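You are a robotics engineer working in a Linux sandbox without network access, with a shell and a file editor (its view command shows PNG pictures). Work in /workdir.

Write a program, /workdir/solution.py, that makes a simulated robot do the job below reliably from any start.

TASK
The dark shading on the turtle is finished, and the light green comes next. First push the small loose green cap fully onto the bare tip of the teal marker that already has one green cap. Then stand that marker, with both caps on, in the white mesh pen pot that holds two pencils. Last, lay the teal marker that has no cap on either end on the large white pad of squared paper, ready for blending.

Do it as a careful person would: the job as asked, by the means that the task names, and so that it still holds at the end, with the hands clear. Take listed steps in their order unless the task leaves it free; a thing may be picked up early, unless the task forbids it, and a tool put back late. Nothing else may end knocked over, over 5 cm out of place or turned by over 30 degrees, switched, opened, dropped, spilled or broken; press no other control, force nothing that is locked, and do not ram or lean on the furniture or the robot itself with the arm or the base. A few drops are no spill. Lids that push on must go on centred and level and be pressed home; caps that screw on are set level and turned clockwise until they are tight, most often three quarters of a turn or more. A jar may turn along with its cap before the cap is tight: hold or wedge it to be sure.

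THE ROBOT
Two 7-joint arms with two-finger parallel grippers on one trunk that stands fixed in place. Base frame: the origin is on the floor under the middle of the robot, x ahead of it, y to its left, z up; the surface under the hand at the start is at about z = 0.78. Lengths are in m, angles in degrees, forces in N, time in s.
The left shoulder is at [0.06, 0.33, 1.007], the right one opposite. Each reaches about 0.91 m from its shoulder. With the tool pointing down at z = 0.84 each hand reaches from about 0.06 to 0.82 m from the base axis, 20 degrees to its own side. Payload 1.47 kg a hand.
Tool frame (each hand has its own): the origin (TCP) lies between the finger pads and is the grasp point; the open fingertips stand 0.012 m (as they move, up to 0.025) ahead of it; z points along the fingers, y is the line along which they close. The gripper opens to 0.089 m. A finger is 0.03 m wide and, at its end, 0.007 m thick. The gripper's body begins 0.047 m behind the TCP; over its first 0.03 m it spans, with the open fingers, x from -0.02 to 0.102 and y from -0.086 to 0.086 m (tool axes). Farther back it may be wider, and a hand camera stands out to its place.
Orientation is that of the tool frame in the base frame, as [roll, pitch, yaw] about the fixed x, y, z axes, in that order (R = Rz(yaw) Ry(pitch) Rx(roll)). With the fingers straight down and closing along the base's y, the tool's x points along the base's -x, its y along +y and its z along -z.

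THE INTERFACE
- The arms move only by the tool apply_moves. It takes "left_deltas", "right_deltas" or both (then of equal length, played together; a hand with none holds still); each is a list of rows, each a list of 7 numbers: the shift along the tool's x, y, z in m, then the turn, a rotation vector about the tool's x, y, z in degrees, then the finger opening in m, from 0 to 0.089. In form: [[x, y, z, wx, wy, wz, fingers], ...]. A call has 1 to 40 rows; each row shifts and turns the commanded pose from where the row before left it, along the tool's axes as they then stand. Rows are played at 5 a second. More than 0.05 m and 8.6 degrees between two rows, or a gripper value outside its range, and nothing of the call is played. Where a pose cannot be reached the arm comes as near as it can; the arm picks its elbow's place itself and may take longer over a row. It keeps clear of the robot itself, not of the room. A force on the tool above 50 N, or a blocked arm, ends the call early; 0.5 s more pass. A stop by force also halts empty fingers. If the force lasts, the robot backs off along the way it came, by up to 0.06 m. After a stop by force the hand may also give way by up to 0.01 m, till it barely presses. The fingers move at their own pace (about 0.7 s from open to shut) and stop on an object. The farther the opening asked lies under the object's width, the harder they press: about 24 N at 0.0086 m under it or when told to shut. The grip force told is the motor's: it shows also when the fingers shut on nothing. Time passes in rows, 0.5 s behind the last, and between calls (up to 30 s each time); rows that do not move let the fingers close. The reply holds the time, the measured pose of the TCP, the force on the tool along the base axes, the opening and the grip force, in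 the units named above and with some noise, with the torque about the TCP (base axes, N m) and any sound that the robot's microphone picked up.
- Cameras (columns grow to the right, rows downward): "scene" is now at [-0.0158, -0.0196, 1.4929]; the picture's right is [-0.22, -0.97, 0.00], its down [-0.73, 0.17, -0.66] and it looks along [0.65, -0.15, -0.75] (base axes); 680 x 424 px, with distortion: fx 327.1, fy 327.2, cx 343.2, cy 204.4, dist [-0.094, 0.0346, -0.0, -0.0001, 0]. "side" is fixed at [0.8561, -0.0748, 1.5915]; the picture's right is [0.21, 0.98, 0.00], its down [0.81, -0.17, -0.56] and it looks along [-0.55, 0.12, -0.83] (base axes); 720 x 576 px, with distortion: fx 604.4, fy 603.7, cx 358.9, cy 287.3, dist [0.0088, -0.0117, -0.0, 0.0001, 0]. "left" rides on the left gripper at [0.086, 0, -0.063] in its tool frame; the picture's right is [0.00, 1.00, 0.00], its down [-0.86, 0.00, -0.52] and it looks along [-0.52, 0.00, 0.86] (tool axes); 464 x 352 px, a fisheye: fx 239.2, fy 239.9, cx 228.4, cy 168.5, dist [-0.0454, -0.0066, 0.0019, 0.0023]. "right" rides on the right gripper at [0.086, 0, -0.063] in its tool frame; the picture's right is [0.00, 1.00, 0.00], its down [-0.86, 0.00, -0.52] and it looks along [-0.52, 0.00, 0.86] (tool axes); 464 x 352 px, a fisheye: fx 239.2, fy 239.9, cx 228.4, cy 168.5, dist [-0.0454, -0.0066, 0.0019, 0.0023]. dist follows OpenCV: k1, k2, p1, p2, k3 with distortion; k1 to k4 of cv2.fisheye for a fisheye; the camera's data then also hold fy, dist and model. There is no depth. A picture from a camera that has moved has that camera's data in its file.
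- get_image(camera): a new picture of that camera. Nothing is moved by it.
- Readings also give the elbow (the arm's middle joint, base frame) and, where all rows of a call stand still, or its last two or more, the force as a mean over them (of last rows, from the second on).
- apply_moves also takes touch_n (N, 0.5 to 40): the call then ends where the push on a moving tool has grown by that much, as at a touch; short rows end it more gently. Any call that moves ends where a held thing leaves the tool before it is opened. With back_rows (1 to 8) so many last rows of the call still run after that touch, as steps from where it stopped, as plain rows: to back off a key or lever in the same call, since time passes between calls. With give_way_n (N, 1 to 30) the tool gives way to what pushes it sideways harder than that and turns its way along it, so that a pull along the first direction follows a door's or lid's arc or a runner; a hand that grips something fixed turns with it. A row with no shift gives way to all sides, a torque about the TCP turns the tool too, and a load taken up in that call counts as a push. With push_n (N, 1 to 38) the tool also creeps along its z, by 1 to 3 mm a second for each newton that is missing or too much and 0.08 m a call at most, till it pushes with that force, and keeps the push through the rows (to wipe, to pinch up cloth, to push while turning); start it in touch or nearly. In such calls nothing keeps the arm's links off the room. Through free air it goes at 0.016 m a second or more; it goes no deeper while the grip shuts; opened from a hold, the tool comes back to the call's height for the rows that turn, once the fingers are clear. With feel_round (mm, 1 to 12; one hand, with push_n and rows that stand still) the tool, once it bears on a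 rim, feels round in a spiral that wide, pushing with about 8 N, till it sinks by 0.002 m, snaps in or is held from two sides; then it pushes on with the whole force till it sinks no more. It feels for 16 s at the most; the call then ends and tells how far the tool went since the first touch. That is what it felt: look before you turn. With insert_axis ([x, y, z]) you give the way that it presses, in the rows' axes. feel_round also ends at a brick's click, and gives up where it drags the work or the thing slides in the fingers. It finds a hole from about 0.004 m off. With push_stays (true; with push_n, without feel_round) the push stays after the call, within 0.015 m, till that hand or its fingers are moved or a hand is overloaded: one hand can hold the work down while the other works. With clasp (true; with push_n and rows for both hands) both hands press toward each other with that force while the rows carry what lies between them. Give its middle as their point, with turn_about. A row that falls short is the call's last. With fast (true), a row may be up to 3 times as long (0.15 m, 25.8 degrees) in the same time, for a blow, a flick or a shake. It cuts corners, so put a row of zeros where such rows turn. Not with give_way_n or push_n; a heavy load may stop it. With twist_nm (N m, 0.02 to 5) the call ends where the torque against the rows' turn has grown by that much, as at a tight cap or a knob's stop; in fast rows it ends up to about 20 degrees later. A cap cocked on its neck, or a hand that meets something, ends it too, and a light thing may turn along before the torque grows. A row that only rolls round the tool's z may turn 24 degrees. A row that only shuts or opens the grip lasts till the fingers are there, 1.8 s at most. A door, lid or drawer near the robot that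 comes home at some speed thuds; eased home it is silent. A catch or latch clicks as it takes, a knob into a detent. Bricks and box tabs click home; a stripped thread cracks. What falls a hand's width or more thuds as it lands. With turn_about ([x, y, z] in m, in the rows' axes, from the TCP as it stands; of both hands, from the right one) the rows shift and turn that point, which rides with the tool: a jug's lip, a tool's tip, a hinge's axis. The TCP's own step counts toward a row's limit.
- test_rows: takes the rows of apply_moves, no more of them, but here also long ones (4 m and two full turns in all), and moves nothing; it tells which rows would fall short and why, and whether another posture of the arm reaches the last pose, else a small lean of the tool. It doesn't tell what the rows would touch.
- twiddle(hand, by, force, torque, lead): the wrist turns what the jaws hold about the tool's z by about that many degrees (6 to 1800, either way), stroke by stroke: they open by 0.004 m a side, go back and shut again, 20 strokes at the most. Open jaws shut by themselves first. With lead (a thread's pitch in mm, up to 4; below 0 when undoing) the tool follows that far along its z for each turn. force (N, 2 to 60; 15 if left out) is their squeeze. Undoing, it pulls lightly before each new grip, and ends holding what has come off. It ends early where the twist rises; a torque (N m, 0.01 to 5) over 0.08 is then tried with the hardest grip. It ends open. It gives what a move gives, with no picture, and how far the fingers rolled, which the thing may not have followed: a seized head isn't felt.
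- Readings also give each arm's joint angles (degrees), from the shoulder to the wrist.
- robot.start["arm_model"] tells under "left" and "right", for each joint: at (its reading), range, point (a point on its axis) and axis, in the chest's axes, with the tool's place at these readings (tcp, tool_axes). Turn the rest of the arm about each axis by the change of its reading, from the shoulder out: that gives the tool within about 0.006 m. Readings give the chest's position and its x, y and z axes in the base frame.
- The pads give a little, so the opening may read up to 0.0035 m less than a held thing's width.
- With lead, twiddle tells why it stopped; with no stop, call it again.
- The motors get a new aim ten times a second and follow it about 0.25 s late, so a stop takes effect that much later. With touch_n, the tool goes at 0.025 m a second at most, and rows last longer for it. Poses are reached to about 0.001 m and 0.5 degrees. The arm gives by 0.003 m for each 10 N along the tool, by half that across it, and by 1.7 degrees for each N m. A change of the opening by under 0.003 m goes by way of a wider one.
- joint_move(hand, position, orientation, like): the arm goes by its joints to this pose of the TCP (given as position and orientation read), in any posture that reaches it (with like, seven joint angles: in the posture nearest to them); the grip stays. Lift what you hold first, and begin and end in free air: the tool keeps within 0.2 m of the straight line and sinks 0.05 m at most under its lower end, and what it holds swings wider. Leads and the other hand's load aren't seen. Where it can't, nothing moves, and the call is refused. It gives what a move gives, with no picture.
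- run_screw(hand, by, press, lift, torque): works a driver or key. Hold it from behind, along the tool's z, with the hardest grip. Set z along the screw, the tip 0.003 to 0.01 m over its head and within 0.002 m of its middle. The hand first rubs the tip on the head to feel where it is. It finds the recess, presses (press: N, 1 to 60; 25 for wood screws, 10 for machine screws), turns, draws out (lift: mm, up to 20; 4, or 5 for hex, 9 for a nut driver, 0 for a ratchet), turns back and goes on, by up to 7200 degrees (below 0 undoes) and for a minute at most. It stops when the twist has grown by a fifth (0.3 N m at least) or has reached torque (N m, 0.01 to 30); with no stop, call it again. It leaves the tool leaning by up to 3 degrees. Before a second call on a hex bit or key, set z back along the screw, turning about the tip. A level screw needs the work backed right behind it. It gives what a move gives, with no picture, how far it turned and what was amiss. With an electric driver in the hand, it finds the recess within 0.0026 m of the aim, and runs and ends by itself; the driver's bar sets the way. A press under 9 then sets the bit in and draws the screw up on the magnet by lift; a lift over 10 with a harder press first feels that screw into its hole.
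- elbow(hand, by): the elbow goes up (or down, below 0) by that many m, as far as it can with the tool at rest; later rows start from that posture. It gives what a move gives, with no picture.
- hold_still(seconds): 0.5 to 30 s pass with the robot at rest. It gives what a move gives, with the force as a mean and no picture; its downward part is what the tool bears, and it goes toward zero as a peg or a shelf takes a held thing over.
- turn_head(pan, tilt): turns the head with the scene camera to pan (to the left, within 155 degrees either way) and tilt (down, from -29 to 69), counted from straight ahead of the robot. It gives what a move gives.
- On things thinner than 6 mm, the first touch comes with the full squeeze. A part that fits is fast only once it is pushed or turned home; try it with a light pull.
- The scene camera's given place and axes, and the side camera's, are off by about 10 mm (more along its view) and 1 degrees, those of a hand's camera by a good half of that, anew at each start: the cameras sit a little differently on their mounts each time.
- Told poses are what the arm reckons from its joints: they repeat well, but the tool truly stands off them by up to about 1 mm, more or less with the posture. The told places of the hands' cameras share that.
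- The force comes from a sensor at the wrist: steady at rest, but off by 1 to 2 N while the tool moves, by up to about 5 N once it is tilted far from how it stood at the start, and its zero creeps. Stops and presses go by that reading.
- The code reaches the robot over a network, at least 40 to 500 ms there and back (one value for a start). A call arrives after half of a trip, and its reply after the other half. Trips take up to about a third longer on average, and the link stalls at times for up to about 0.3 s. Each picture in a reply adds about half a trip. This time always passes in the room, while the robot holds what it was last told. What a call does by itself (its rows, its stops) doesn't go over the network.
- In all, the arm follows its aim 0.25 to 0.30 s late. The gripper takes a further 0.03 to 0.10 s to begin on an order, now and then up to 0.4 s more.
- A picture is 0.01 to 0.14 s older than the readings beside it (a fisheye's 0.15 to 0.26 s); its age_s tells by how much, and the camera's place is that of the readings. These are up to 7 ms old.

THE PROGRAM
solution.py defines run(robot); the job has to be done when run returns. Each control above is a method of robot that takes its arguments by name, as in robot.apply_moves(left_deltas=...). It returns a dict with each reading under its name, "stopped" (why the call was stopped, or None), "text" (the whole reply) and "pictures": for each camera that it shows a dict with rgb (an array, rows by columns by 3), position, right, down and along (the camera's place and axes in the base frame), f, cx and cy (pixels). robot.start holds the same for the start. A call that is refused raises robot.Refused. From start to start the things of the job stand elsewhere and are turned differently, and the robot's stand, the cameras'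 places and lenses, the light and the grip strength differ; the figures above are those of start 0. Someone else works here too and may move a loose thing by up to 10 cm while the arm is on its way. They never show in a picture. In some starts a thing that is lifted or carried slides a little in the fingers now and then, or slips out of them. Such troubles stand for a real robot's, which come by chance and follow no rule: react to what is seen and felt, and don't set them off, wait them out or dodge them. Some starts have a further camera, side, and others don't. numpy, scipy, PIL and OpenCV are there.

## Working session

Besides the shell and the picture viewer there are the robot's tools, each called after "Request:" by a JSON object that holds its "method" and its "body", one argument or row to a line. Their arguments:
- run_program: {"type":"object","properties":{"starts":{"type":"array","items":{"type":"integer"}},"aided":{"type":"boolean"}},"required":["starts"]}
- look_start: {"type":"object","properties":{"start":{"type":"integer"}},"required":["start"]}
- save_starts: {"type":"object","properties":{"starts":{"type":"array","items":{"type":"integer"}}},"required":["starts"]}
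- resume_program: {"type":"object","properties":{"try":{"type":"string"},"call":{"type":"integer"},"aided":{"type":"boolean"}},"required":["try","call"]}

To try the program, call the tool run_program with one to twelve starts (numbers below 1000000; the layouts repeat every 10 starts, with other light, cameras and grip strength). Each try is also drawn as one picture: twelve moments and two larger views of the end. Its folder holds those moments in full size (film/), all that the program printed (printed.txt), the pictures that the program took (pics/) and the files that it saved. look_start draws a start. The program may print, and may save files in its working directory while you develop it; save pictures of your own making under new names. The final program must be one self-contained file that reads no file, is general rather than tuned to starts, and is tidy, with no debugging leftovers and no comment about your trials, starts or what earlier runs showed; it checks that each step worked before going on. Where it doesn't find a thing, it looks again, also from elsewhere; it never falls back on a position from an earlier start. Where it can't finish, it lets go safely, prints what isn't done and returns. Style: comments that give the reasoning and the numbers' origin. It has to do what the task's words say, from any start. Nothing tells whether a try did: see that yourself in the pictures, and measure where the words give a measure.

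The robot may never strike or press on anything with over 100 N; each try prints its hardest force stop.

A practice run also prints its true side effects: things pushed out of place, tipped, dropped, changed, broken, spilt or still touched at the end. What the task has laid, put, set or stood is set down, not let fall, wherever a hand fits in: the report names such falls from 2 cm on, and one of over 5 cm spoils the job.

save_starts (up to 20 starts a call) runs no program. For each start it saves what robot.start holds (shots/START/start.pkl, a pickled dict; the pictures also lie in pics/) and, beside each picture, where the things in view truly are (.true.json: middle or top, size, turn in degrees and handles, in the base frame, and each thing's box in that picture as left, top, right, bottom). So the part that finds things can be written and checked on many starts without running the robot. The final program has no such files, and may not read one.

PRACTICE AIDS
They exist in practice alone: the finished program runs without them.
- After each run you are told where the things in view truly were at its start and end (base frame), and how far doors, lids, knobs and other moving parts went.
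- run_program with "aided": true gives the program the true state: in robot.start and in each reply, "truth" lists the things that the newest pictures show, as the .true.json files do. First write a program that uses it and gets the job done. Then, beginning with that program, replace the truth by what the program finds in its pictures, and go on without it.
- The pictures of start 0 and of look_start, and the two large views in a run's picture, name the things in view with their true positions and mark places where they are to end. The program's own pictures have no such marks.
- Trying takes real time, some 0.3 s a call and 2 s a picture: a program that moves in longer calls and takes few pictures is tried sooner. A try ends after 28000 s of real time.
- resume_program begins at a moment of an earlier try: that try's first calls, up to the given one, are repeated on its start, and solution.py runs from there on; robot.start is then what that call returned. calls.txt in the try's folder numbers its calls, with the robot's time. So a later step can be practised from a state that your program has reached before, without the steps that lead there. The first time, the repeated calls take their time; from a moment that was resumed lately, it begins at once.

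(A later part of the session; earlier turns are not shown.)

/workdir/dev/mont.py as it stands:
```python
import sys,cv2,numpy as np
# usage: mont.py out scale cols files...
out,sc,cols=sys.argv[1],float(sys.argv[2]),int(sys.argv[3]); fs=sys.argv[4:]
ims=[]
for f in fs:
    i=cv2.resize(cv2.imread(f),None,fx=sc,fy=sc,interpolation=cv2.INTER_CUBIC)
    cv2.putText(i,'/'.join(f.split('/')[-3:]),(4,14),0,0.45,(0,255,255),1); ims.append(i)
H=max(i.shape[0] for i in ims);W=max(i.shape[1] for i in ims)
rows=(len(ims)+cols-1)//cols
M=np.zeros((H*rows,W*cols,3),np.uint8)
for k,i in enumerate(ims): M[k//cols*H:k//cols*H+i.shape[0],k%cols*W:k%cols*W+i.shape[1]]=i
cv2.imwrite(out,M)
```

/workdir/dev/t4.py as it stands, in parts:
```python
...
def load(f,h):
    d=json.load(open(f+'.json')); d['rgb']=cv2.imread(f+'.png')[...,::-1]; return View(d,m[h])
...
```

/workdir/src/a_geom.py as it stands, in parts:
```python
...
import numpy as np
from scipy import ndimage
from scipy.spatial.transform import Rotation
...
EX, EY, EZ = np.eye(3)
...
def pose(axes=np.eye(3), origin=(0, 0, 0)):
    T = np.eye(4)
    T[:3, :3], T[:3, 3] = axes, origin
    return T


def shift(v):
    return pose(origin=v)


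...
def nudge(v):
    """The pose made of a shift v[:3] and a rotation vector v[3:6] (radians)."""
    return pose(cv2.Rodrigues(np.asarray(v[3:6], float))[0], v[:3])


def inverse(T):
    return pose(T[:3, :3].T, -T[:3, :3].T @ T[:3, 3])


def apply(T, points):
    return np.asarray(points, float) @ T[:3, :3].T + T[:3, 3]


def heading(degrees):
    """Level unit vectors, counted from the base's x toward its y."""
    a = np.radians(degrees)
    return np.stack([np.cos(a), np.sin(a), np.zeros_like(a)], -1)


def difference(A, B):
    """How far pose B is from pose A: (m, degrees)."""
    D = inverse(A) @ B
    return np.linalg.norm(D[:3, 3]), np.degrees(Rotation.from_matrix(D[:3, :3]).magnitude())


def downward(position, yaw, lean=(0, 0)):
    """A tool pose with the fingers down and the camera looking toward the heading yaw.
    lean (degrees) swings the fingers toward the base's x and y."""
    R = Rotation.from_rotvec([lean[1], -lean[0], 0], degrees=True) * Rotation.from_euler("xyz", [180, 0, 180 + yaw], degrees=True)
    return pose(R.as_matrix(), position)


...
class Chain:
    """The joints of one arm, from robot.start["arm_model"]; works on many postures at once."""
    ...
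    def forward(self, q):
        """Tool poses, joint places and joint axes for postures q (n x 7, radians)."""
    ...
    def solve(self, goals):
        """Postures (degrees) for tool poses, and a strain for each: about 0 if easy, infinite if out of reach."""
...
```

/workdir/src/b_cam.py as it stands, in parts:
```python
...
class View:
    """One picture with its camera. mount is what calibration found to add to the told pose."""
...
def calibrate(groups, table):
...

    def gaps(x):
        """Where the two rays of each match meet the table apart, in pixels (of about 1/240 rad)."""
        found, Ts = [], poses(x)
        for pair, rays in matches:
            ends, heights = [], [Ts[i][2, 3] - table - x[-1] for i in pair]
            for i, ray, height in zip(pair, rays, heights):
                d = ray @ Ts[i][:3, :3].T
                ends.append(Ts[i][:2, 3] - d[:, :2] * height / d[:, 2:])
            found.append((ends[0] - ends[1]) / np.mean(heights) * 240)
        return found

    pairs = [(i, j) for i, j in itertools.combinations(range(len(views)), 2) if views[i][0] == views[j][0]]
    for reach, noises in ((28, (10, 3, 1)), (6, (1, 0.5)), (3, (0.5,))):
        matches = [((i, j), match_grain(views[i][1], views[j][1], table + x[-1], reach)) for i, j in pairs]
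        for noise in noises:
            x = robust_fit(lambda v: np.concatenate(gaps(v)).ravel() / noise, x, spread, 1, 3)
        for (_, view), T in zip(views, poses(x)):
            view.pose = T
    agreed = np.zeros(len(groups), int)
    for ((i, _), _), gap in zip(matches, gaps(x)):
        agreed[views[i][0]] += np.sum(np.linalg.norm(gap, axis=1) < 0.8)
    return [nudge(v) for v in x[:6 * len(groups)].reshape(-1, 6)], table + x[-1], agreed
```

View /workdir/v/m.png

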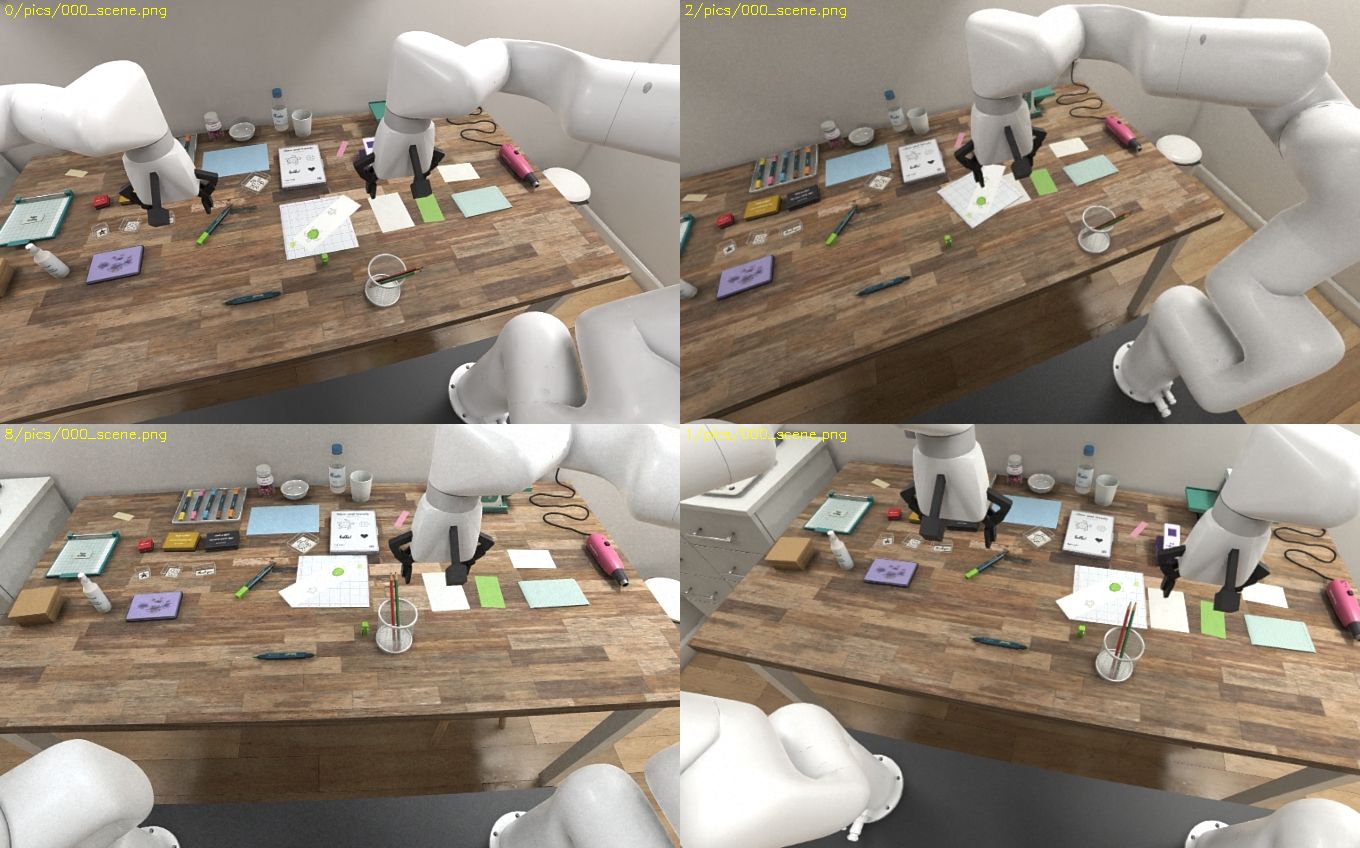

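```bash
cd /workdir; P=runs/002_start0/pics; python dev/mont.py v/m.png 1 3 $P/003_right.png $P/007_right.png $P/009_right.png $P/013_right.png $P/015_left.png $P/018_left.png $P/020_left.png $P/025_left.png runs/003_start0/pics/034_left.png runs/003_start0/pics/035_right.png runs/003_start0/pics/039_left.png runs/003_start0/pics/040_right.png; P=runs/007_start0/pics; python dev/mont.py v/m2.png 1 3 $P/006_left.png $P/007_right.png $P/010_left.png $P/011_right.png $P/013_left.png $P/014_right.png $P/017_left.png $P/018_right.png $P/023_right.png $P/026_right.png $P/031_right.png $P/035_right.png
```

```text
(no output)
```

View /workdir/v/m.png

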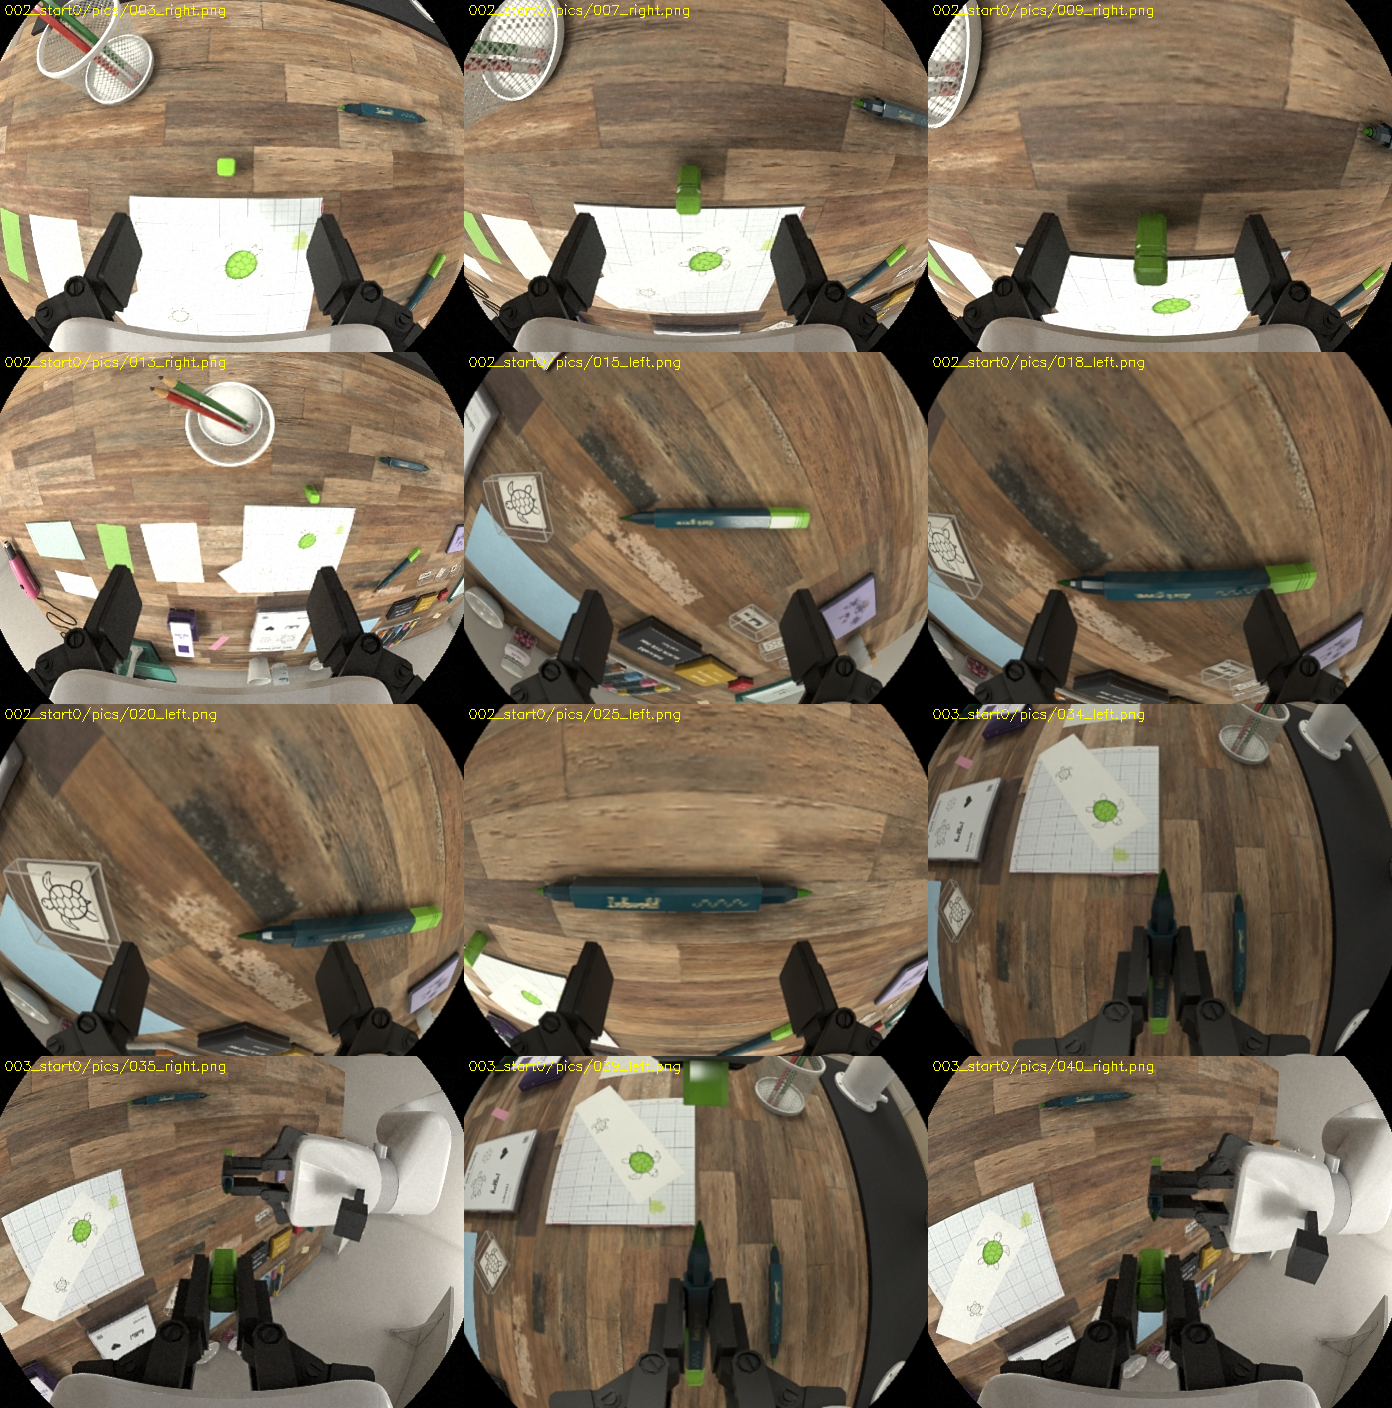

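View /workdir/v/m2.png

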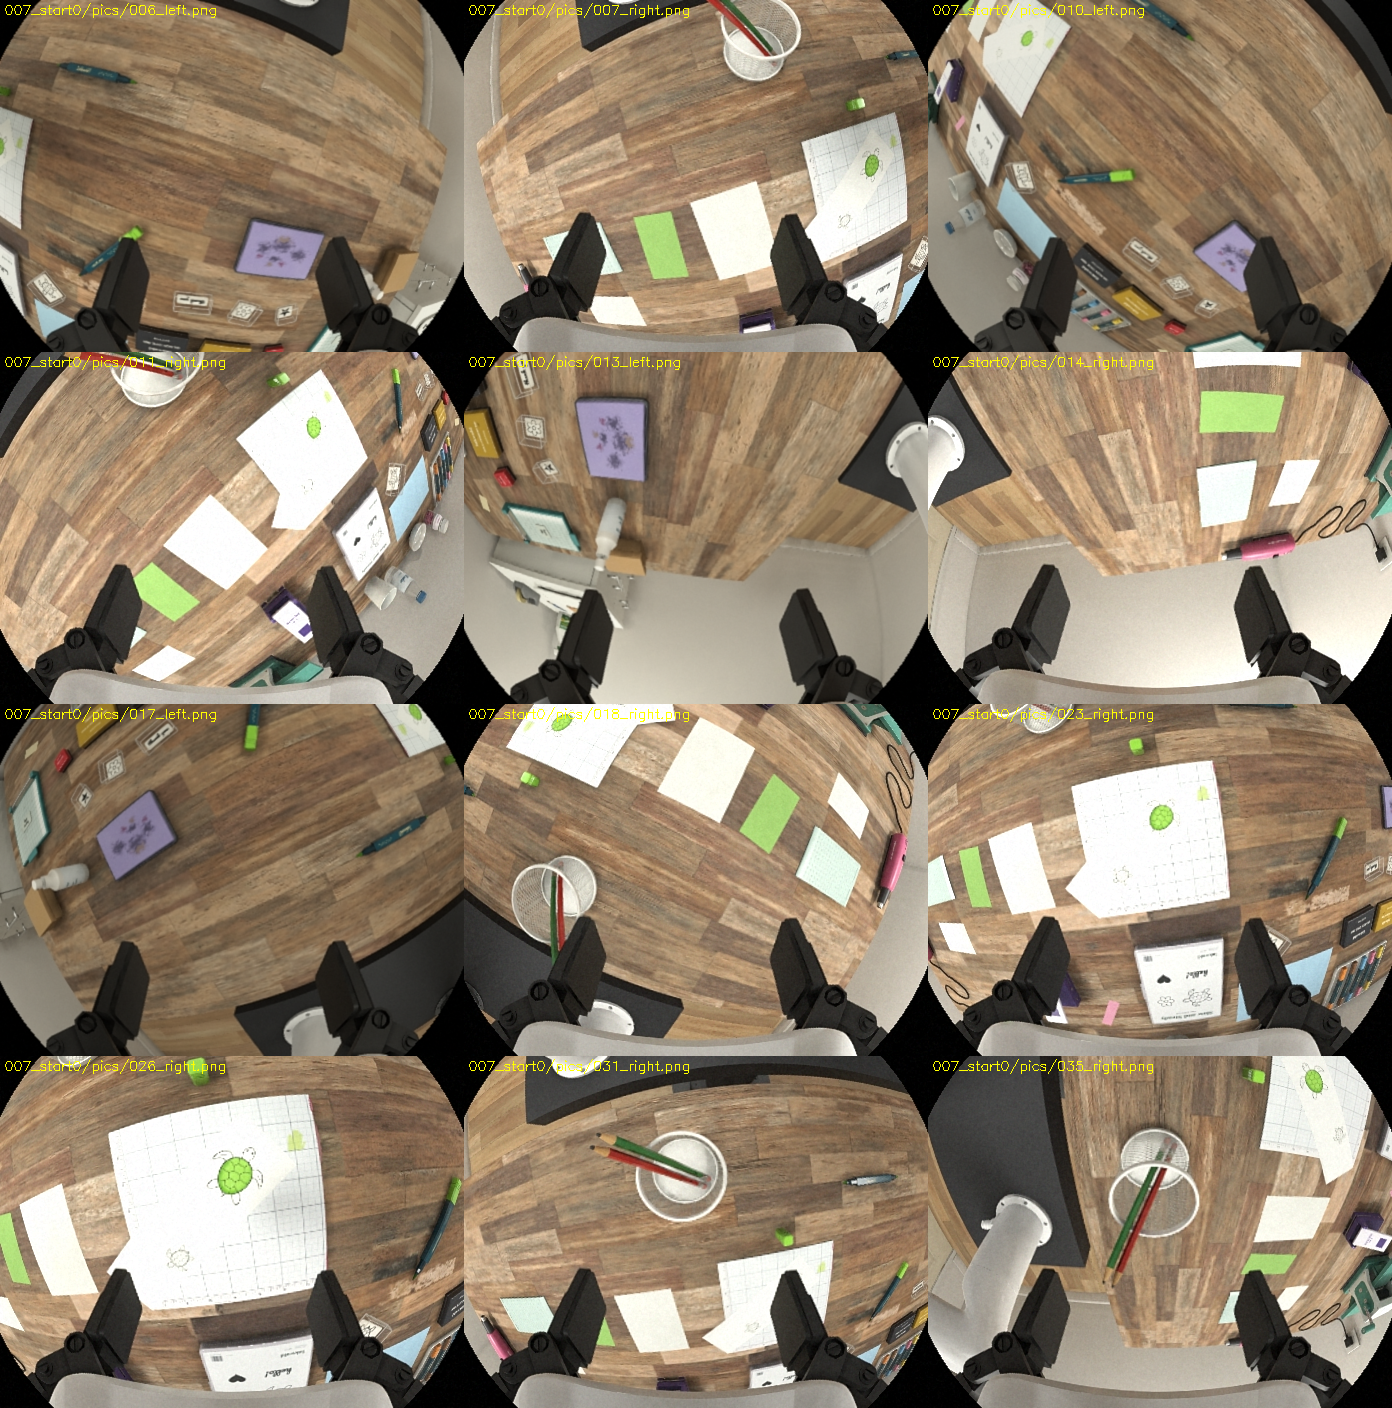

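```bash
cd /workdir; python - <<'E'
import json,pickle,numpy as np
t=json.load(open('shots/0/pics/000_side.true.json'))
print(type(t), list(t)[:5] if isinstance(t,dict) else len(t))
L=t['things'] if isinstance(t,dict) and 'things' in t else t
for x in L:
    print(x if any(k in x['name'] for k in('green marker','cap','pot','pencil','pad','turtle')) and ('green' in x['name'] or 'cap' not in x['name']) else (x['name'],x.get('centre') or x.get('top'),x.get('size')))
E
cat runs/003_start0/printed.txt | cut -c1-260 | tail -22
```

```text
<class 'dict'> ['time_s', 'things']
{'name': 'dark green marker', 'centre': [0.622, 0.178, 0.786], 'size': [0.013, 0.013, 0.118], 'yaw': -126.0, 'tilt': 90, 'foot_top_z': [0.78, 0.793], 'box': [491, 410, 522, 490]}
{'name': 'pen pot', 'top': [0.315, -0.197, 0.784], 'size': [0.055, 0.055], 'yaw': -129.0}
{'name': 'light green marker', 'centre': [0.36, 0.115, 0.786], 'size': [0.013, 0.013, 0.118], 'yaw': 0.0, 'tilt': 90, 'foot_top_z': [0.78, 0.793], 'box': [374, 293, 447, 312]}
{'name': 'grid paper pad', 'centre': [0.543, -0.082, 0.782], 'size': [0.188, 0.189, 0.004], 'yaw': 90.0, 'tilt': 0, 'foot_top_z': [0.78, 0.784], 'box': [234, 362, 389, 517]}
{'name': 'pencil', 'centre': [0.308, -0.213, 0.857], 'size': [0.172, 0.008, 0.008], 'yaw': -129.0, 'tilt': 56, 'foot_top_z': [0.783, 0.93], 'box': [155, 246, 229, 323]}
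{'name': 'pencil', 'centre': [0.3, -0.207, 0.857], 'size': [0.172, 0.008, 0.008], 'yaw': -129.0, 'tilt': 56, 'foot_top_z': [0.784, 0.93], 'box': [162, 244, 233, 317]}
{'name': 'pen pot', 'centre': [0.315, -0.197, 0.829], 'size': [0.08, 0.08, 0.098], 'yaw': -129.0, 'tilt': 0, 'foot_top_z': [0.78, 0.878], 'box': [171, 255, 239, 334]}
{'name': 'dark green fine tip cap', 'centre': [0.559, 0.222, 0.787], 'size': [0.014, 0.013, 0.035], 'yaw': 54.0, 'tilt': 90, 'foot_top_z': [0.78, 0.794], 'box': [511, 389, 528, 413]}
{'name': 'dark green brush tip cap', 'centre': [0.42, -0.08, 0.797], 'size': [0.014, 0.013, 0.035], 'yaw': -90.0, 'tilt': 0, 'foot_top_z': [0.78, 0.815], 'box': [289, 342, 301, 361]}
('white card panel', [0.548, -0.295, 0.78], None)
{'name': 'turtle card strip', 'centre': [0.549, -0.115, 0.784], 'corners': [[0.638, -0.178, 0.784], [0.512, -0.012, 0.784], [0.459, -0.051, 0.784], [0.585, -0.218, 0.784]], 'top_z': 0.784, 'own_corners': [[0.638, -0.178, 0.784], [0.512, -0.012, 0.784], [0.459, -0.051, 0.784], [0.585, -0.218, 0.784]], 'lies_open': 1.0, 'box': [211, 376, 352, 517]}
('thanks stamp', [0.645, 0.335, 0.789], [0.06, 0.035, 0.019])
('green card strip', [0.54, -0.41, 0.78], None)
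('stamp scrubber', [0.525, 0.44, 0.786], [0.13, 0.09, 0.012])
('flower stamp', [0.65, 0.425, 0.789], [0.045, 0.045, 0.019])
{'name': 'turtle stamp', 'centre': [0.744, 0.071, 0.789], 'size': [0.072, 0.062, 0.019], 'yaw': -40.0, 'tilt': 0, 'foot_top_z': [0.78, 0.799], 'box': [428, 521, 489, 559]}
left_grasp_force: 23.8
left_joint angles: [56.5, 39.1, -54.4, 90.5, 33.5, 68.0, -40.8]
left_elbow: [0.2108, 0.1801, 1.2149]
right_position: [0.4202, -0.08, 0.8196]
right_orientation: [-179.9, 0.3, 180.0]
right_ft_force: [0.0, 0.6, 0.0]
right_mean force: [-0.01, 0.45, -0.07]
right_torque: [-0.1, 0.0, 0.0]
right_gripper_width: 0.0137
right_grasp_force: 23.6
right_joint angles: [72.8, 9.8, -37.9, 134.6, 9.4, 37.9, -152.0]
right_elbow: [0.1181, -0.2529, 1.2891]
right joints allow a turn about the tool's z of: [360.0, -20.0]
chest position: [0.0, -0.0001, 1.0069]
chest axes: [[1.0, 0.0, 0.0], [0.0, 1.0, 0.0], [0.0, 0.0, 1.0]]
head pan, tilt: [-12.8, 48.5]
right goal [ 0.42 -0.08  1.  ] err mm [-0.4 -0.5 -0.3] deg 0.22 stop None F [-0.4, -0.2, -0.5] w 0.0137 q [71.9, -9.0, -34.9, 119.5, -5.8, 67.8, -140.5] t 37.9 []
right goal [ 0.45   -0.0419  1.0419] err mm [ 0.4 -0.8 -0.3] deg 0.14 stop None F [0.0, -1.4, -0.3] w 0.0137 q [85.4, -23.8, -57.1, 130.2, 28.6, 44.3, -170.5] t 40.3 []
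left goal [0.45   0.1791 0.9298] err mm [-0.1 -0.2  0.3] deg 0.32 stop None F [-0.1, 0.3, -0.1] w 0.0132 q [82.2, -14.3, -58.2, 131.0, -14.6, 57.4, -57.5] t 42.5 []
left goal [0.45   0.0991 0.9298] err mm [ 0.3 -0.4  0.3] deg 0.13 stop None F [0.1, 0.2, -0.5] w 0.0132 q [99.1, -39.8, -80.4, 142.2, 7.1, 30.8, -79.4] t 44.5 []
right goal [ 0.45   -0.0066  1.0066] err mm [ 0.3 -0.8 -0.2] deg 0.1 stop None F [0.0, -1.4, -0.7] w 0.0137 q [103.2, -24.1, -70.0, 131.5, 27.3, 35.4, -169.4] t 47.5 []
[{'name': 'dark green marker', 'centre': [0.45, 0.092, 0.908], 'size': [0.013, 0.013, 0.118], 'yaw': -180.0, 'tilt': 45, 'foot_top_z': [0.862, 0.954]}, {'name': 'dark green brush tip cap', 'centre': [0.45, 0.008, 0.991], 'size': [0.014, 0.013, 0.035], 'yaw': -
```

View /workdir/start0/pics/000_side.png

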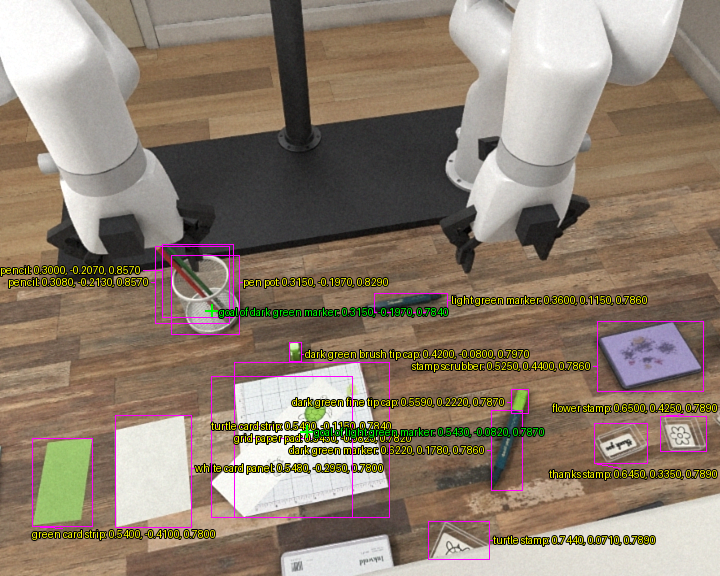

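```bash
cd /workdir; cat > src/c_things.py <<'E'


# ---------------------------------------------------------------- the things
# Sizes were measured in calibrated close-up pictures. A marker's z axis points to its brush tip
# from the shoulder of its barrel. A cap's points from its mouth to its closed end, so a cap that
# is fully on has the same pose as its marker.

TEAL, GREEN, WHITE, RED = range(4)
HALF = 0.0066  # barrel and caps are rounded squares, twice this across
CAP_LENGTH, BARREL_LENGTH, TIP_LENGTH = 0.035, 0.089, 0.029
POT_RADIUS, POT_HEIGHT, POT_FLOOR = 0.039, 0.097, 0.004
PENCIL_LENGTH, PENCIL_RADIUS = 0.172, 0.004
PAD_SIDE, PAD_HEIGHT = 0.188, 0.004
CARD_LENGTH, CARD_WIDTH = 0.208, 0.066

# Parts of a pen-like thing: (from z, to z, half width there, half width here, colour).
CAP_PARTS = [(0, CAP_LENGTH, HALF, HALF, GREEN)]
BARREL = [(-BARREL_LENGTH, 0, HALF, HALF, TEAL)]
BRUSH_END = [(0, 0.012, 0.0047, 0.0047, TEAL), (0.012, 0.019, 0.0047, 0.0027, TEAL), (0.019, TIP_LENGTH, 0.0027, 0.0006, GREEN)]
FINE_END = [(-0.115, -0.108, 0.001, 0.0025, GREEN), (-0.108, -0.103, 0.0025, 0.0047, TEAL), (-0.103, -BARREL_LENGTH, 0.0047, 0.0047, TEAL)]
FINE_CAP = [(-BARREL_LENGTH - CAP_LENGTH, -BARREL_LENGTH, HALF, HALF, GREEN)]


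class Pen:
    """A marker or a cap. pose is None while its place isn't known."""

    def __init__(self, name, parts):
        self.name, self.parts, self.pose = name, parts, None

    @property
    def ends(self):
        return self.parts[0][0], self.parts[-1][1]

    def own_balls(self):
        """Rows of x, y, z, radius that fill it, in its own axes."""
        low, high = self.ends
        z = np.linspace(low + HALF, high - HALF, int((high - low) / 0.012) + 1)
        return np.column_stack([0 * z, 0 * z, z, 0 * z + HALF])

    def balls(self):
        return move_balls(self.pose, self.own_balls())


class Pot:
    """The pen pot: its pose is on the table under its middle, its pencils are pairs of end points in its axes."""
    name = "the pen pot"

    def __init__(self):
        self.pose, self.pencils = None, []

    def balls(self):
        ring = heading(np.arange(0, 360, 12)) * POT_RADIUS
        wall = np.concatenate([ring + EZ * z for z in POT_HEIGHT * np.array([1, 0.7, 0.4, 0.1])])
        parts = [np.insert(wall, 3, 0.002, 1)]
        parts += [np.insert(np.linspace(*ends, 22), 3, PENCIL_RADIUS, 1) for ends in self.pencils]
        return move_balls(self.pose, np.concatenate(parts))


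class Pad:
    """The pad: its pose is at the middle of its top, card is the pose of the turtle card in its axes."""
    name = "the pad"

    def __init__(self):
        self.pose, self.card = None, None

    def balls(self):
        return np.zeros((0, 4))


def move_balls(T, balls):
    return np.column_stack([apply(T, balls[:, :3]), balls[:, 3]])
E
cat > src/e_arm.py <<'E'


# ---------------------------------------------------------------- hands and their moves

OPEN = 0.089
FINGERTIP = 0.0255  # how far the ends of nearly shut fingers stand ahead of the TCP
ROW_SHIFT, ROW_TURN = 0.035, 8  # brisk, yet under the limits of a row


class Mishap(Exception):
    """A step went wrong in a way that a fresh look and another go may mend."""


def line(start, goal, step=ROW_SHIFT):
    """Poses one row apart from start (left out) to goal."""
    far, angle = difference(start, goal)
    count = int(max(far / step, angle / ROW_TURN)) + 1
    spin = Rotation.from_matrix(start[:3, :3].T @ goal[:3, :3]).as_rotvec()
    return [shift((goal - start)[:3, 3] * s) @ start @ nudge([0, 0, 0, *spin * s]) for s in np.arange(1, count + 1) / count]


def gripper_balls(opening):
    """Rows of x, y, z, radius that cover a gripper, its camera and its wrist, in the tool's axes."""
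    balls = [(0.09, 0, -0.075, 0.033), (0.06, 0, -0.105, 0.025), (0, 0, -0.18, 0.05), (0, 0, -0.24, 0.055)]
    for side in (1, -1):
        y = side * opening / 2
        balls += [(x, y + side * 0.004, z, 0.0045) for x in (-0.011, 0, 0.011) for z in (0.021, 0.011, 0)]
        balls += [(0, y + side * 0.008, -0.014, 0.016), (0, y + side * 0.02, -0.034, 0.018),
                  (0, y * 0.7 + side * 0.032, -0.058, 0.02), (0, side * 0.022, -0.098, 0.042), (0, side * 0.015, -0.135, 0.045)]
    return np.array(balls)


class Hand:
    def __init__(self, name, start):
        self.name, self.side = name, 1 if name == "left" else -1
        self.chain = Chain(start["arm_model"][name], pose(np.transpose(start["chest axes"]), start["chest position"]))
        self.opening = OPEN  # as last asked for
        self.mount = np.eye(4)
        self.load, self.hold = None, None  # the thing held, and its pose in the tool's axes
        # Beside the head camera's view of the table, above everything on it, and with the wrist mid-range.
        self.rest = downward([0.30, self.side * 0.58, 1.05], self.side * 70)
        self.read(start)

    def read(self, reply):
        angles = Rotation.from_euler("xyz", reply[self.name + "_orientation"], degrees=True)
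        self.pose = pose(angles.as_matrix(), reply[self.name + "_position"])
        self.joints = np.array(reply[self.name + "_joint angles"])
        self.width = reply[self.name + "_gripper_width"]
        self.force = np.array(reply.get(self.name + "_mean force", reply[self.name + "_ft_force"]))
        if self.load:
            self.load.pose = self.pose @ self.hold

    def own_balls(self):
        if not self.load:
            return gripper_balls(self.opening)
        return np.vstack([gripper_balls(2 * HALF), move_balls(self.hold, self.load.own_balls())])

    def strain(self, poses):
        return self.chain.solve(poses)[1]


def gaps(poses, own, others):
    """For each pose, the least gap between the balls carried along at it and the other balls."""
    found = np.full(len(poses), np.inf)
    if len(others):
        for i, T in enumerate(poses):
            found[i] = (cdist(apply(T, own[:, :3]), others[:, :3]) - own[:, 3:] - others[:, 3]).min()
    return found


def lowest(poses, own):
    """For each pose, the height of the lowest point of the balls carried along at it."""
    poses = np.asarray(poses)
    return (poses[:, 2, :3] @ own[:, :3].T - own[:, 3]).min(1) + poses[:, 2, 3]


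class Rig:
    """The robot: keeps its readings, moves its hands round the known things, takes pictures."""

    def __init__(self, robot, things):
        self.robot, self.things = robot, things
        self.hands = [Hand(name, robot.start) for name in ("left", "right")]
        self.table = 0.78  # as told; calibration measures it
        self.heard = ""

    def other(self, hand):
        return self.hands[1 - self.hands.index(hand)]

    def call(self, control, **arguments):
        try:
            reply = getattr(self.robot, control)(**arguments)
        except self.robot.Refused as refusal:
            raise Mishap(f"{control} was refused: {refusal}")
        self.heard += str(reply.get("heard", ""))
        for hand in self.hands:
            hand.read(reply)
        # Fingers that were told to shut come together when what they held is gone.
        lost = [hand for hand in self.hands if hand.load and hand.width < HALF]
        names = " and ".join(hand.load.name for hand in lost)
        for hand in lost:
            hand.load.pose, hand.load = None, None
        if lost:
            raise Mishap(f"{names} slipped out of the fingers")
        return reply

    def look(self, hand):
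        return View(self.robot.get_image(camera=hand.name)["pictures"][hand.name], hand.mount)

    def play(self, paths, step=ROW_SHIFT, **options):
        """Takes hands through lists of poses, together. Tells whether that was stopped on the way."""
        rows = {}
        for hand, path in paths.items():
            poses = [hand.pose]
            for goal in path:
                poses += line(poses[-1], goal, step)
            moves = [inverse(A) @ B for A, B in zip(poses, poses[1:])]
            rows[hand] = [[*D[:3, 3], *Rotation.from_matrix(D[:3, :3]).as_rotvec(degrees=True)] for D in moves]
        # Two still rows outlast the arm's lag and a picture's age, and give a steady force.
        count = max(map(len, rows.values())) + 2
        for first in range(0, count, 40):
            deltas = {hand.name + "_deltas": [[*map(float, row), hand.opening] for row in (own + [[0] * 6] * count)[first:min(first + 40, count)]]
                      for hand, own in rows.items()}
            if self.call("apply_moves", **deltas, **options)["stopped"]:
                return True
        return False

    def move(self, paths, **options):
        """The same through free air, where each hand has to arrive."""
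        stopped = self.play(paths, **options)
        for hand, path in paths.items():
            far, angle = difference(hand.pose, path[-1])
            if stopped or far > 0.005 or angle > 3:
                raise Mishap(f"the {hand.name} hand didn't get where it should")

    def feel(self, hand, goal, force):
        """Creeps toward goal; tells whether the hand met something. Rows of 2 mm keep that gentle."""
        return self.play({hand: [goal]}, step=0.002, touch_n=force)

    def set_fingers(self, hand, opening):
        hand.opening = opening
        self.call("apply_moves", **{hand.name + "_deltas": [[0] * 6 + [opening]] * 3})

    def obstacles(self, *but):
        """The balls of the things that stand or lie on the table."""
        held = [hand.load for hand in self.hands]
        return np.vstack([np.zeros((0, 4))] + [thing.balls() for thing in self.things if thing.pose is not None and thing not in held and thing not in but])

    def route(self, hand, goal):
        """A path to goal, and how far it keeps from the things and from the other hand."""
        other, own = self.other(hand), hand.own_balls()
        others = np.vstack([self.obstacles(), move_balls(other.pose, other.own_balls())])

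        def room(poses):
            # Flat clutter (stamps, boxes) is under 0.025 high; it isn't looked for but passed over.
            return np.minimum(gaps(poses, own, others), lowest(poses, own) - self.table - 0.025).min()

        # The tool's attitude follows the joints on their way, so that the wrist never winds past its end.
        joints = hand.chain.solve([goal])[0][0]
        count = int(max(np.abs(joints - hand.joints).max() / 7, difference(hand.pose, goal)[0] / 0.03)) + 2
        swing = hand.chain.forward(np.radians(np.linspace(hand.joints, joints, count)))[0]
        # A load goes as low as it safely can, so it hasn't far to fall; an empty hand that goes far stays high.
        heights = np.arange(0.24 if not hand.load and difference(hand.pose, goal)[0] > 0.15 else 0, 0.37, 0.04)
        wanted, options = min(0.025, room([hand.pose, goal]) - 0.002), []
        for height in self.table + heights:
            A, B = [shift(EZ * max(0, height - T[2, 3])) @ T for T in (hand.pose, goal)]
            swing[:, :3, 3] = np.linspace(A[:3, 3], B[:3, 3], count)
            path = line(hand.pose, A) + list(swing[1:-1]) + [B] + line(B, goal)
            options.append((min(room(path) - wanted, 0), -height, path))
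        short, _, path = max(options, key=lambda option: option[:2])
        return path, min(gaps(path, own, move_balls(other.pose, other.own_balls()))), short

    def go(self, hand, goal):
        """Takes a hand to goal, after taking the other out of the way if need be."""
        path, beside, short = self.route(hand, goal)
        other = self.other(hand)
        if beside < 0.02:
            self.withdraw(other)
            path, beside, short = self.route(hand, goal)
        if short < -0.015:
            raise Mishap(f"there is no clear way for the {hand.name} hand")
        self.move({hand: path})

    def withdraw(self, hand):
        """Takes a hand to its side; with a load it stays low and over the table."""
        goal = downward([0.42, hand.side * 0.42, self.table + 0.2], hand.side * 90) if hand.load else hand.rest
        self.move({hand: self.route(hand, goal)[0]})
E
sed -i 's/^from scipy import ndimage/from scipy import ndimage\nfrom scipy.spatial.distance import cdist/' src/a_geom.py
sed -i 's/def gaps(x):/def misses(x):/; s/np.concatenate(gaps(v))/np.concatenate(misses(v))/; s/gap in zip(matches, gaps(x))/miss in zip(matches, misses(x))/; s/np.linalg.norm(gap, axis=1)/np.linalg.norm(miss, axis=1)/' src/b_cam.py
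python - <<'E'
import pickle,numpy as np
L=pickle.load(open('/workdir/runs/007_start2/log.pkl','rb'))
for n,kw,r in L[:4]:
    print(n,list(kw),{k:(v if k not in('pictures','truth','text','arm_model') else '...') for k,v in r.items()})
E
```

```text
start [] {'stopped': None, 'text': '...', 'time_s': 0.0, 'left_position': [0.4619, 0.6552, 1.0497], 'left_orientation': [179.9, 0.1, 180.0], 'left_ft_force': [0.0, 0.0, 0.0], 'left_torque': [0.0, 0.0, 0.0], 'left_gripper_width': 0.0887, 'left_grasp_force': 0.0, 'left_joint angles': [-26.1, 7.5, -13.9, 94.6, 1.8, 78.0, 139.7], 'left_elbow': [0.1339, 0.38, 1.291], 'right_position': [0.43, -0.1706, 1.0686], 'right_orientation': [180.0, 0.1, -180.0], 'right_ft_force': [0.0, 0.0, 0.0], 'right_torque': [0.0, 0.0, 0.0], 'right_gripper_width': 0.0887, 'right_grasp_force': 0.0, 'right_joint angles': [84.2, -25.2, -49.1, 114.9, -19.0, 82.5, -139.5], 'right_elbow': [0.09, -0.427, 1.2871], 'chest position': [0.0, 0.0, 1.0069], 'chest axes': [[1.0, -0.0002, 0.0], [0.0002, 1.0, 0.0], [0.0, 0.0, 1.0]], 'head pan, tilt': [-22.0, 48.6], 'truth': '...', 'pictures': '...', 'arm_model': '...'}
apply_moves ['left_deltas', 'right_deltas'] {'stopped': None, 'text': '...', 'time_s': 3.3, 'left_position': [0.2999, 0.5798, 1.05], 'left_orientation': [179.8, -0.1, -129.9], 'left_ft_force': [0.1, 0.1, 0.2], 'left_mean force': [-0.38, -0.18, -0.01], 'left_torque': [-0.01, 0.01, 0.0], 'left_gripper_width': 0.0887, 'left_grasp_force': 0.2, 'left_joint angles': [-69.8, -27.5, 18.9, 127.8, 8.5, 78.7, 175.5], 'left_elbow': [0.0439, 0.2382, 1.2901], 'right_position': [0.2994, -0.5803, 1.0496], 'right_orientation': [-180.0, 0.1, 129.9], 'right_ft_force': [0.2, 0.1, 0.0], 'right_mean force': [-0.18, -0.52, -0.14], 'right_torque': [-0.01, 0.03, 0.0], 'right_gripper_width':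 0.0887, 'right_grasp_force': 0.0, 'right_joint angles': [38.9, -60.9, -50.9, 124.1, -43.7, 100.5, -131.9], 'right_elbow': [-0.1008, -0.5122, 1.1789], "left joints allow a turn about the tool's z of": [360.0, 0.0], "right joints allow a turn about the tool's z of": [350.0, -70.0], 'chest position': [0.0, 0.0, 1.0069], 'chest axes': [[1.0, -0.0001, 0.0], [0.0001, 1.0, 0.0], [0.0, 0.0, 1.0]], 'head pan, tilt': [-22.0, 48.6], 'truth': '...', 'pictures': '...'}
turn_head ['pan', 'tilt'] {'stopped': None, 'text': '...', 'time_s': 4.8, 'left_position': [0.2999, 0.58, 1.05], 'left_orientation': [179.8, -0.1, -129.9], 'left_ft_force': [0.0, 0.2, -0.1], 'left_torque': [-0.04, 0.01, 0.0], 'left_gripper_width': 0.0887, 'left_grasp_force': 0.0, 'left_joint angles': [-69.7, -27.5, 18.8, 127.8, 8.5, 78.7, 175.5], 'left_elbow': [0.0439, 0.2382, 1.2901], 'right_position': [0.2996, -0.5799, 1.0495], 'right_orientation': [-180.0, 0.1, 129.9], 'right_ft_force': [0.1, 0.1, -0.2], 'right_torque': [-0.02, 0.02, -0.01], 'right_gripper_width': 0.0887, 'right_grasp_force': 0.0, 'right_joint angles': [38.9, -60.9, -50.9, 124.1, -43.7, 100.5, -131.9], 'right_elbow': [-0.1008, -0.5122, 1.1789], 'chest position': [0.0, 0.0, 1.0069], 'chest axes': [[1.0, 0.0, 0.0], [0.0, 1.0, 0.0], [0.0, 0.0, 1.0]], 'head pan, tilt': [0.0, 50.0], 'truth': '...', 'pictures': '...'}
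get_image ['camera'] {'stopped': None, 'text': '...', 'taken': '', 'truth': '...', 'pictures': '...'}
```

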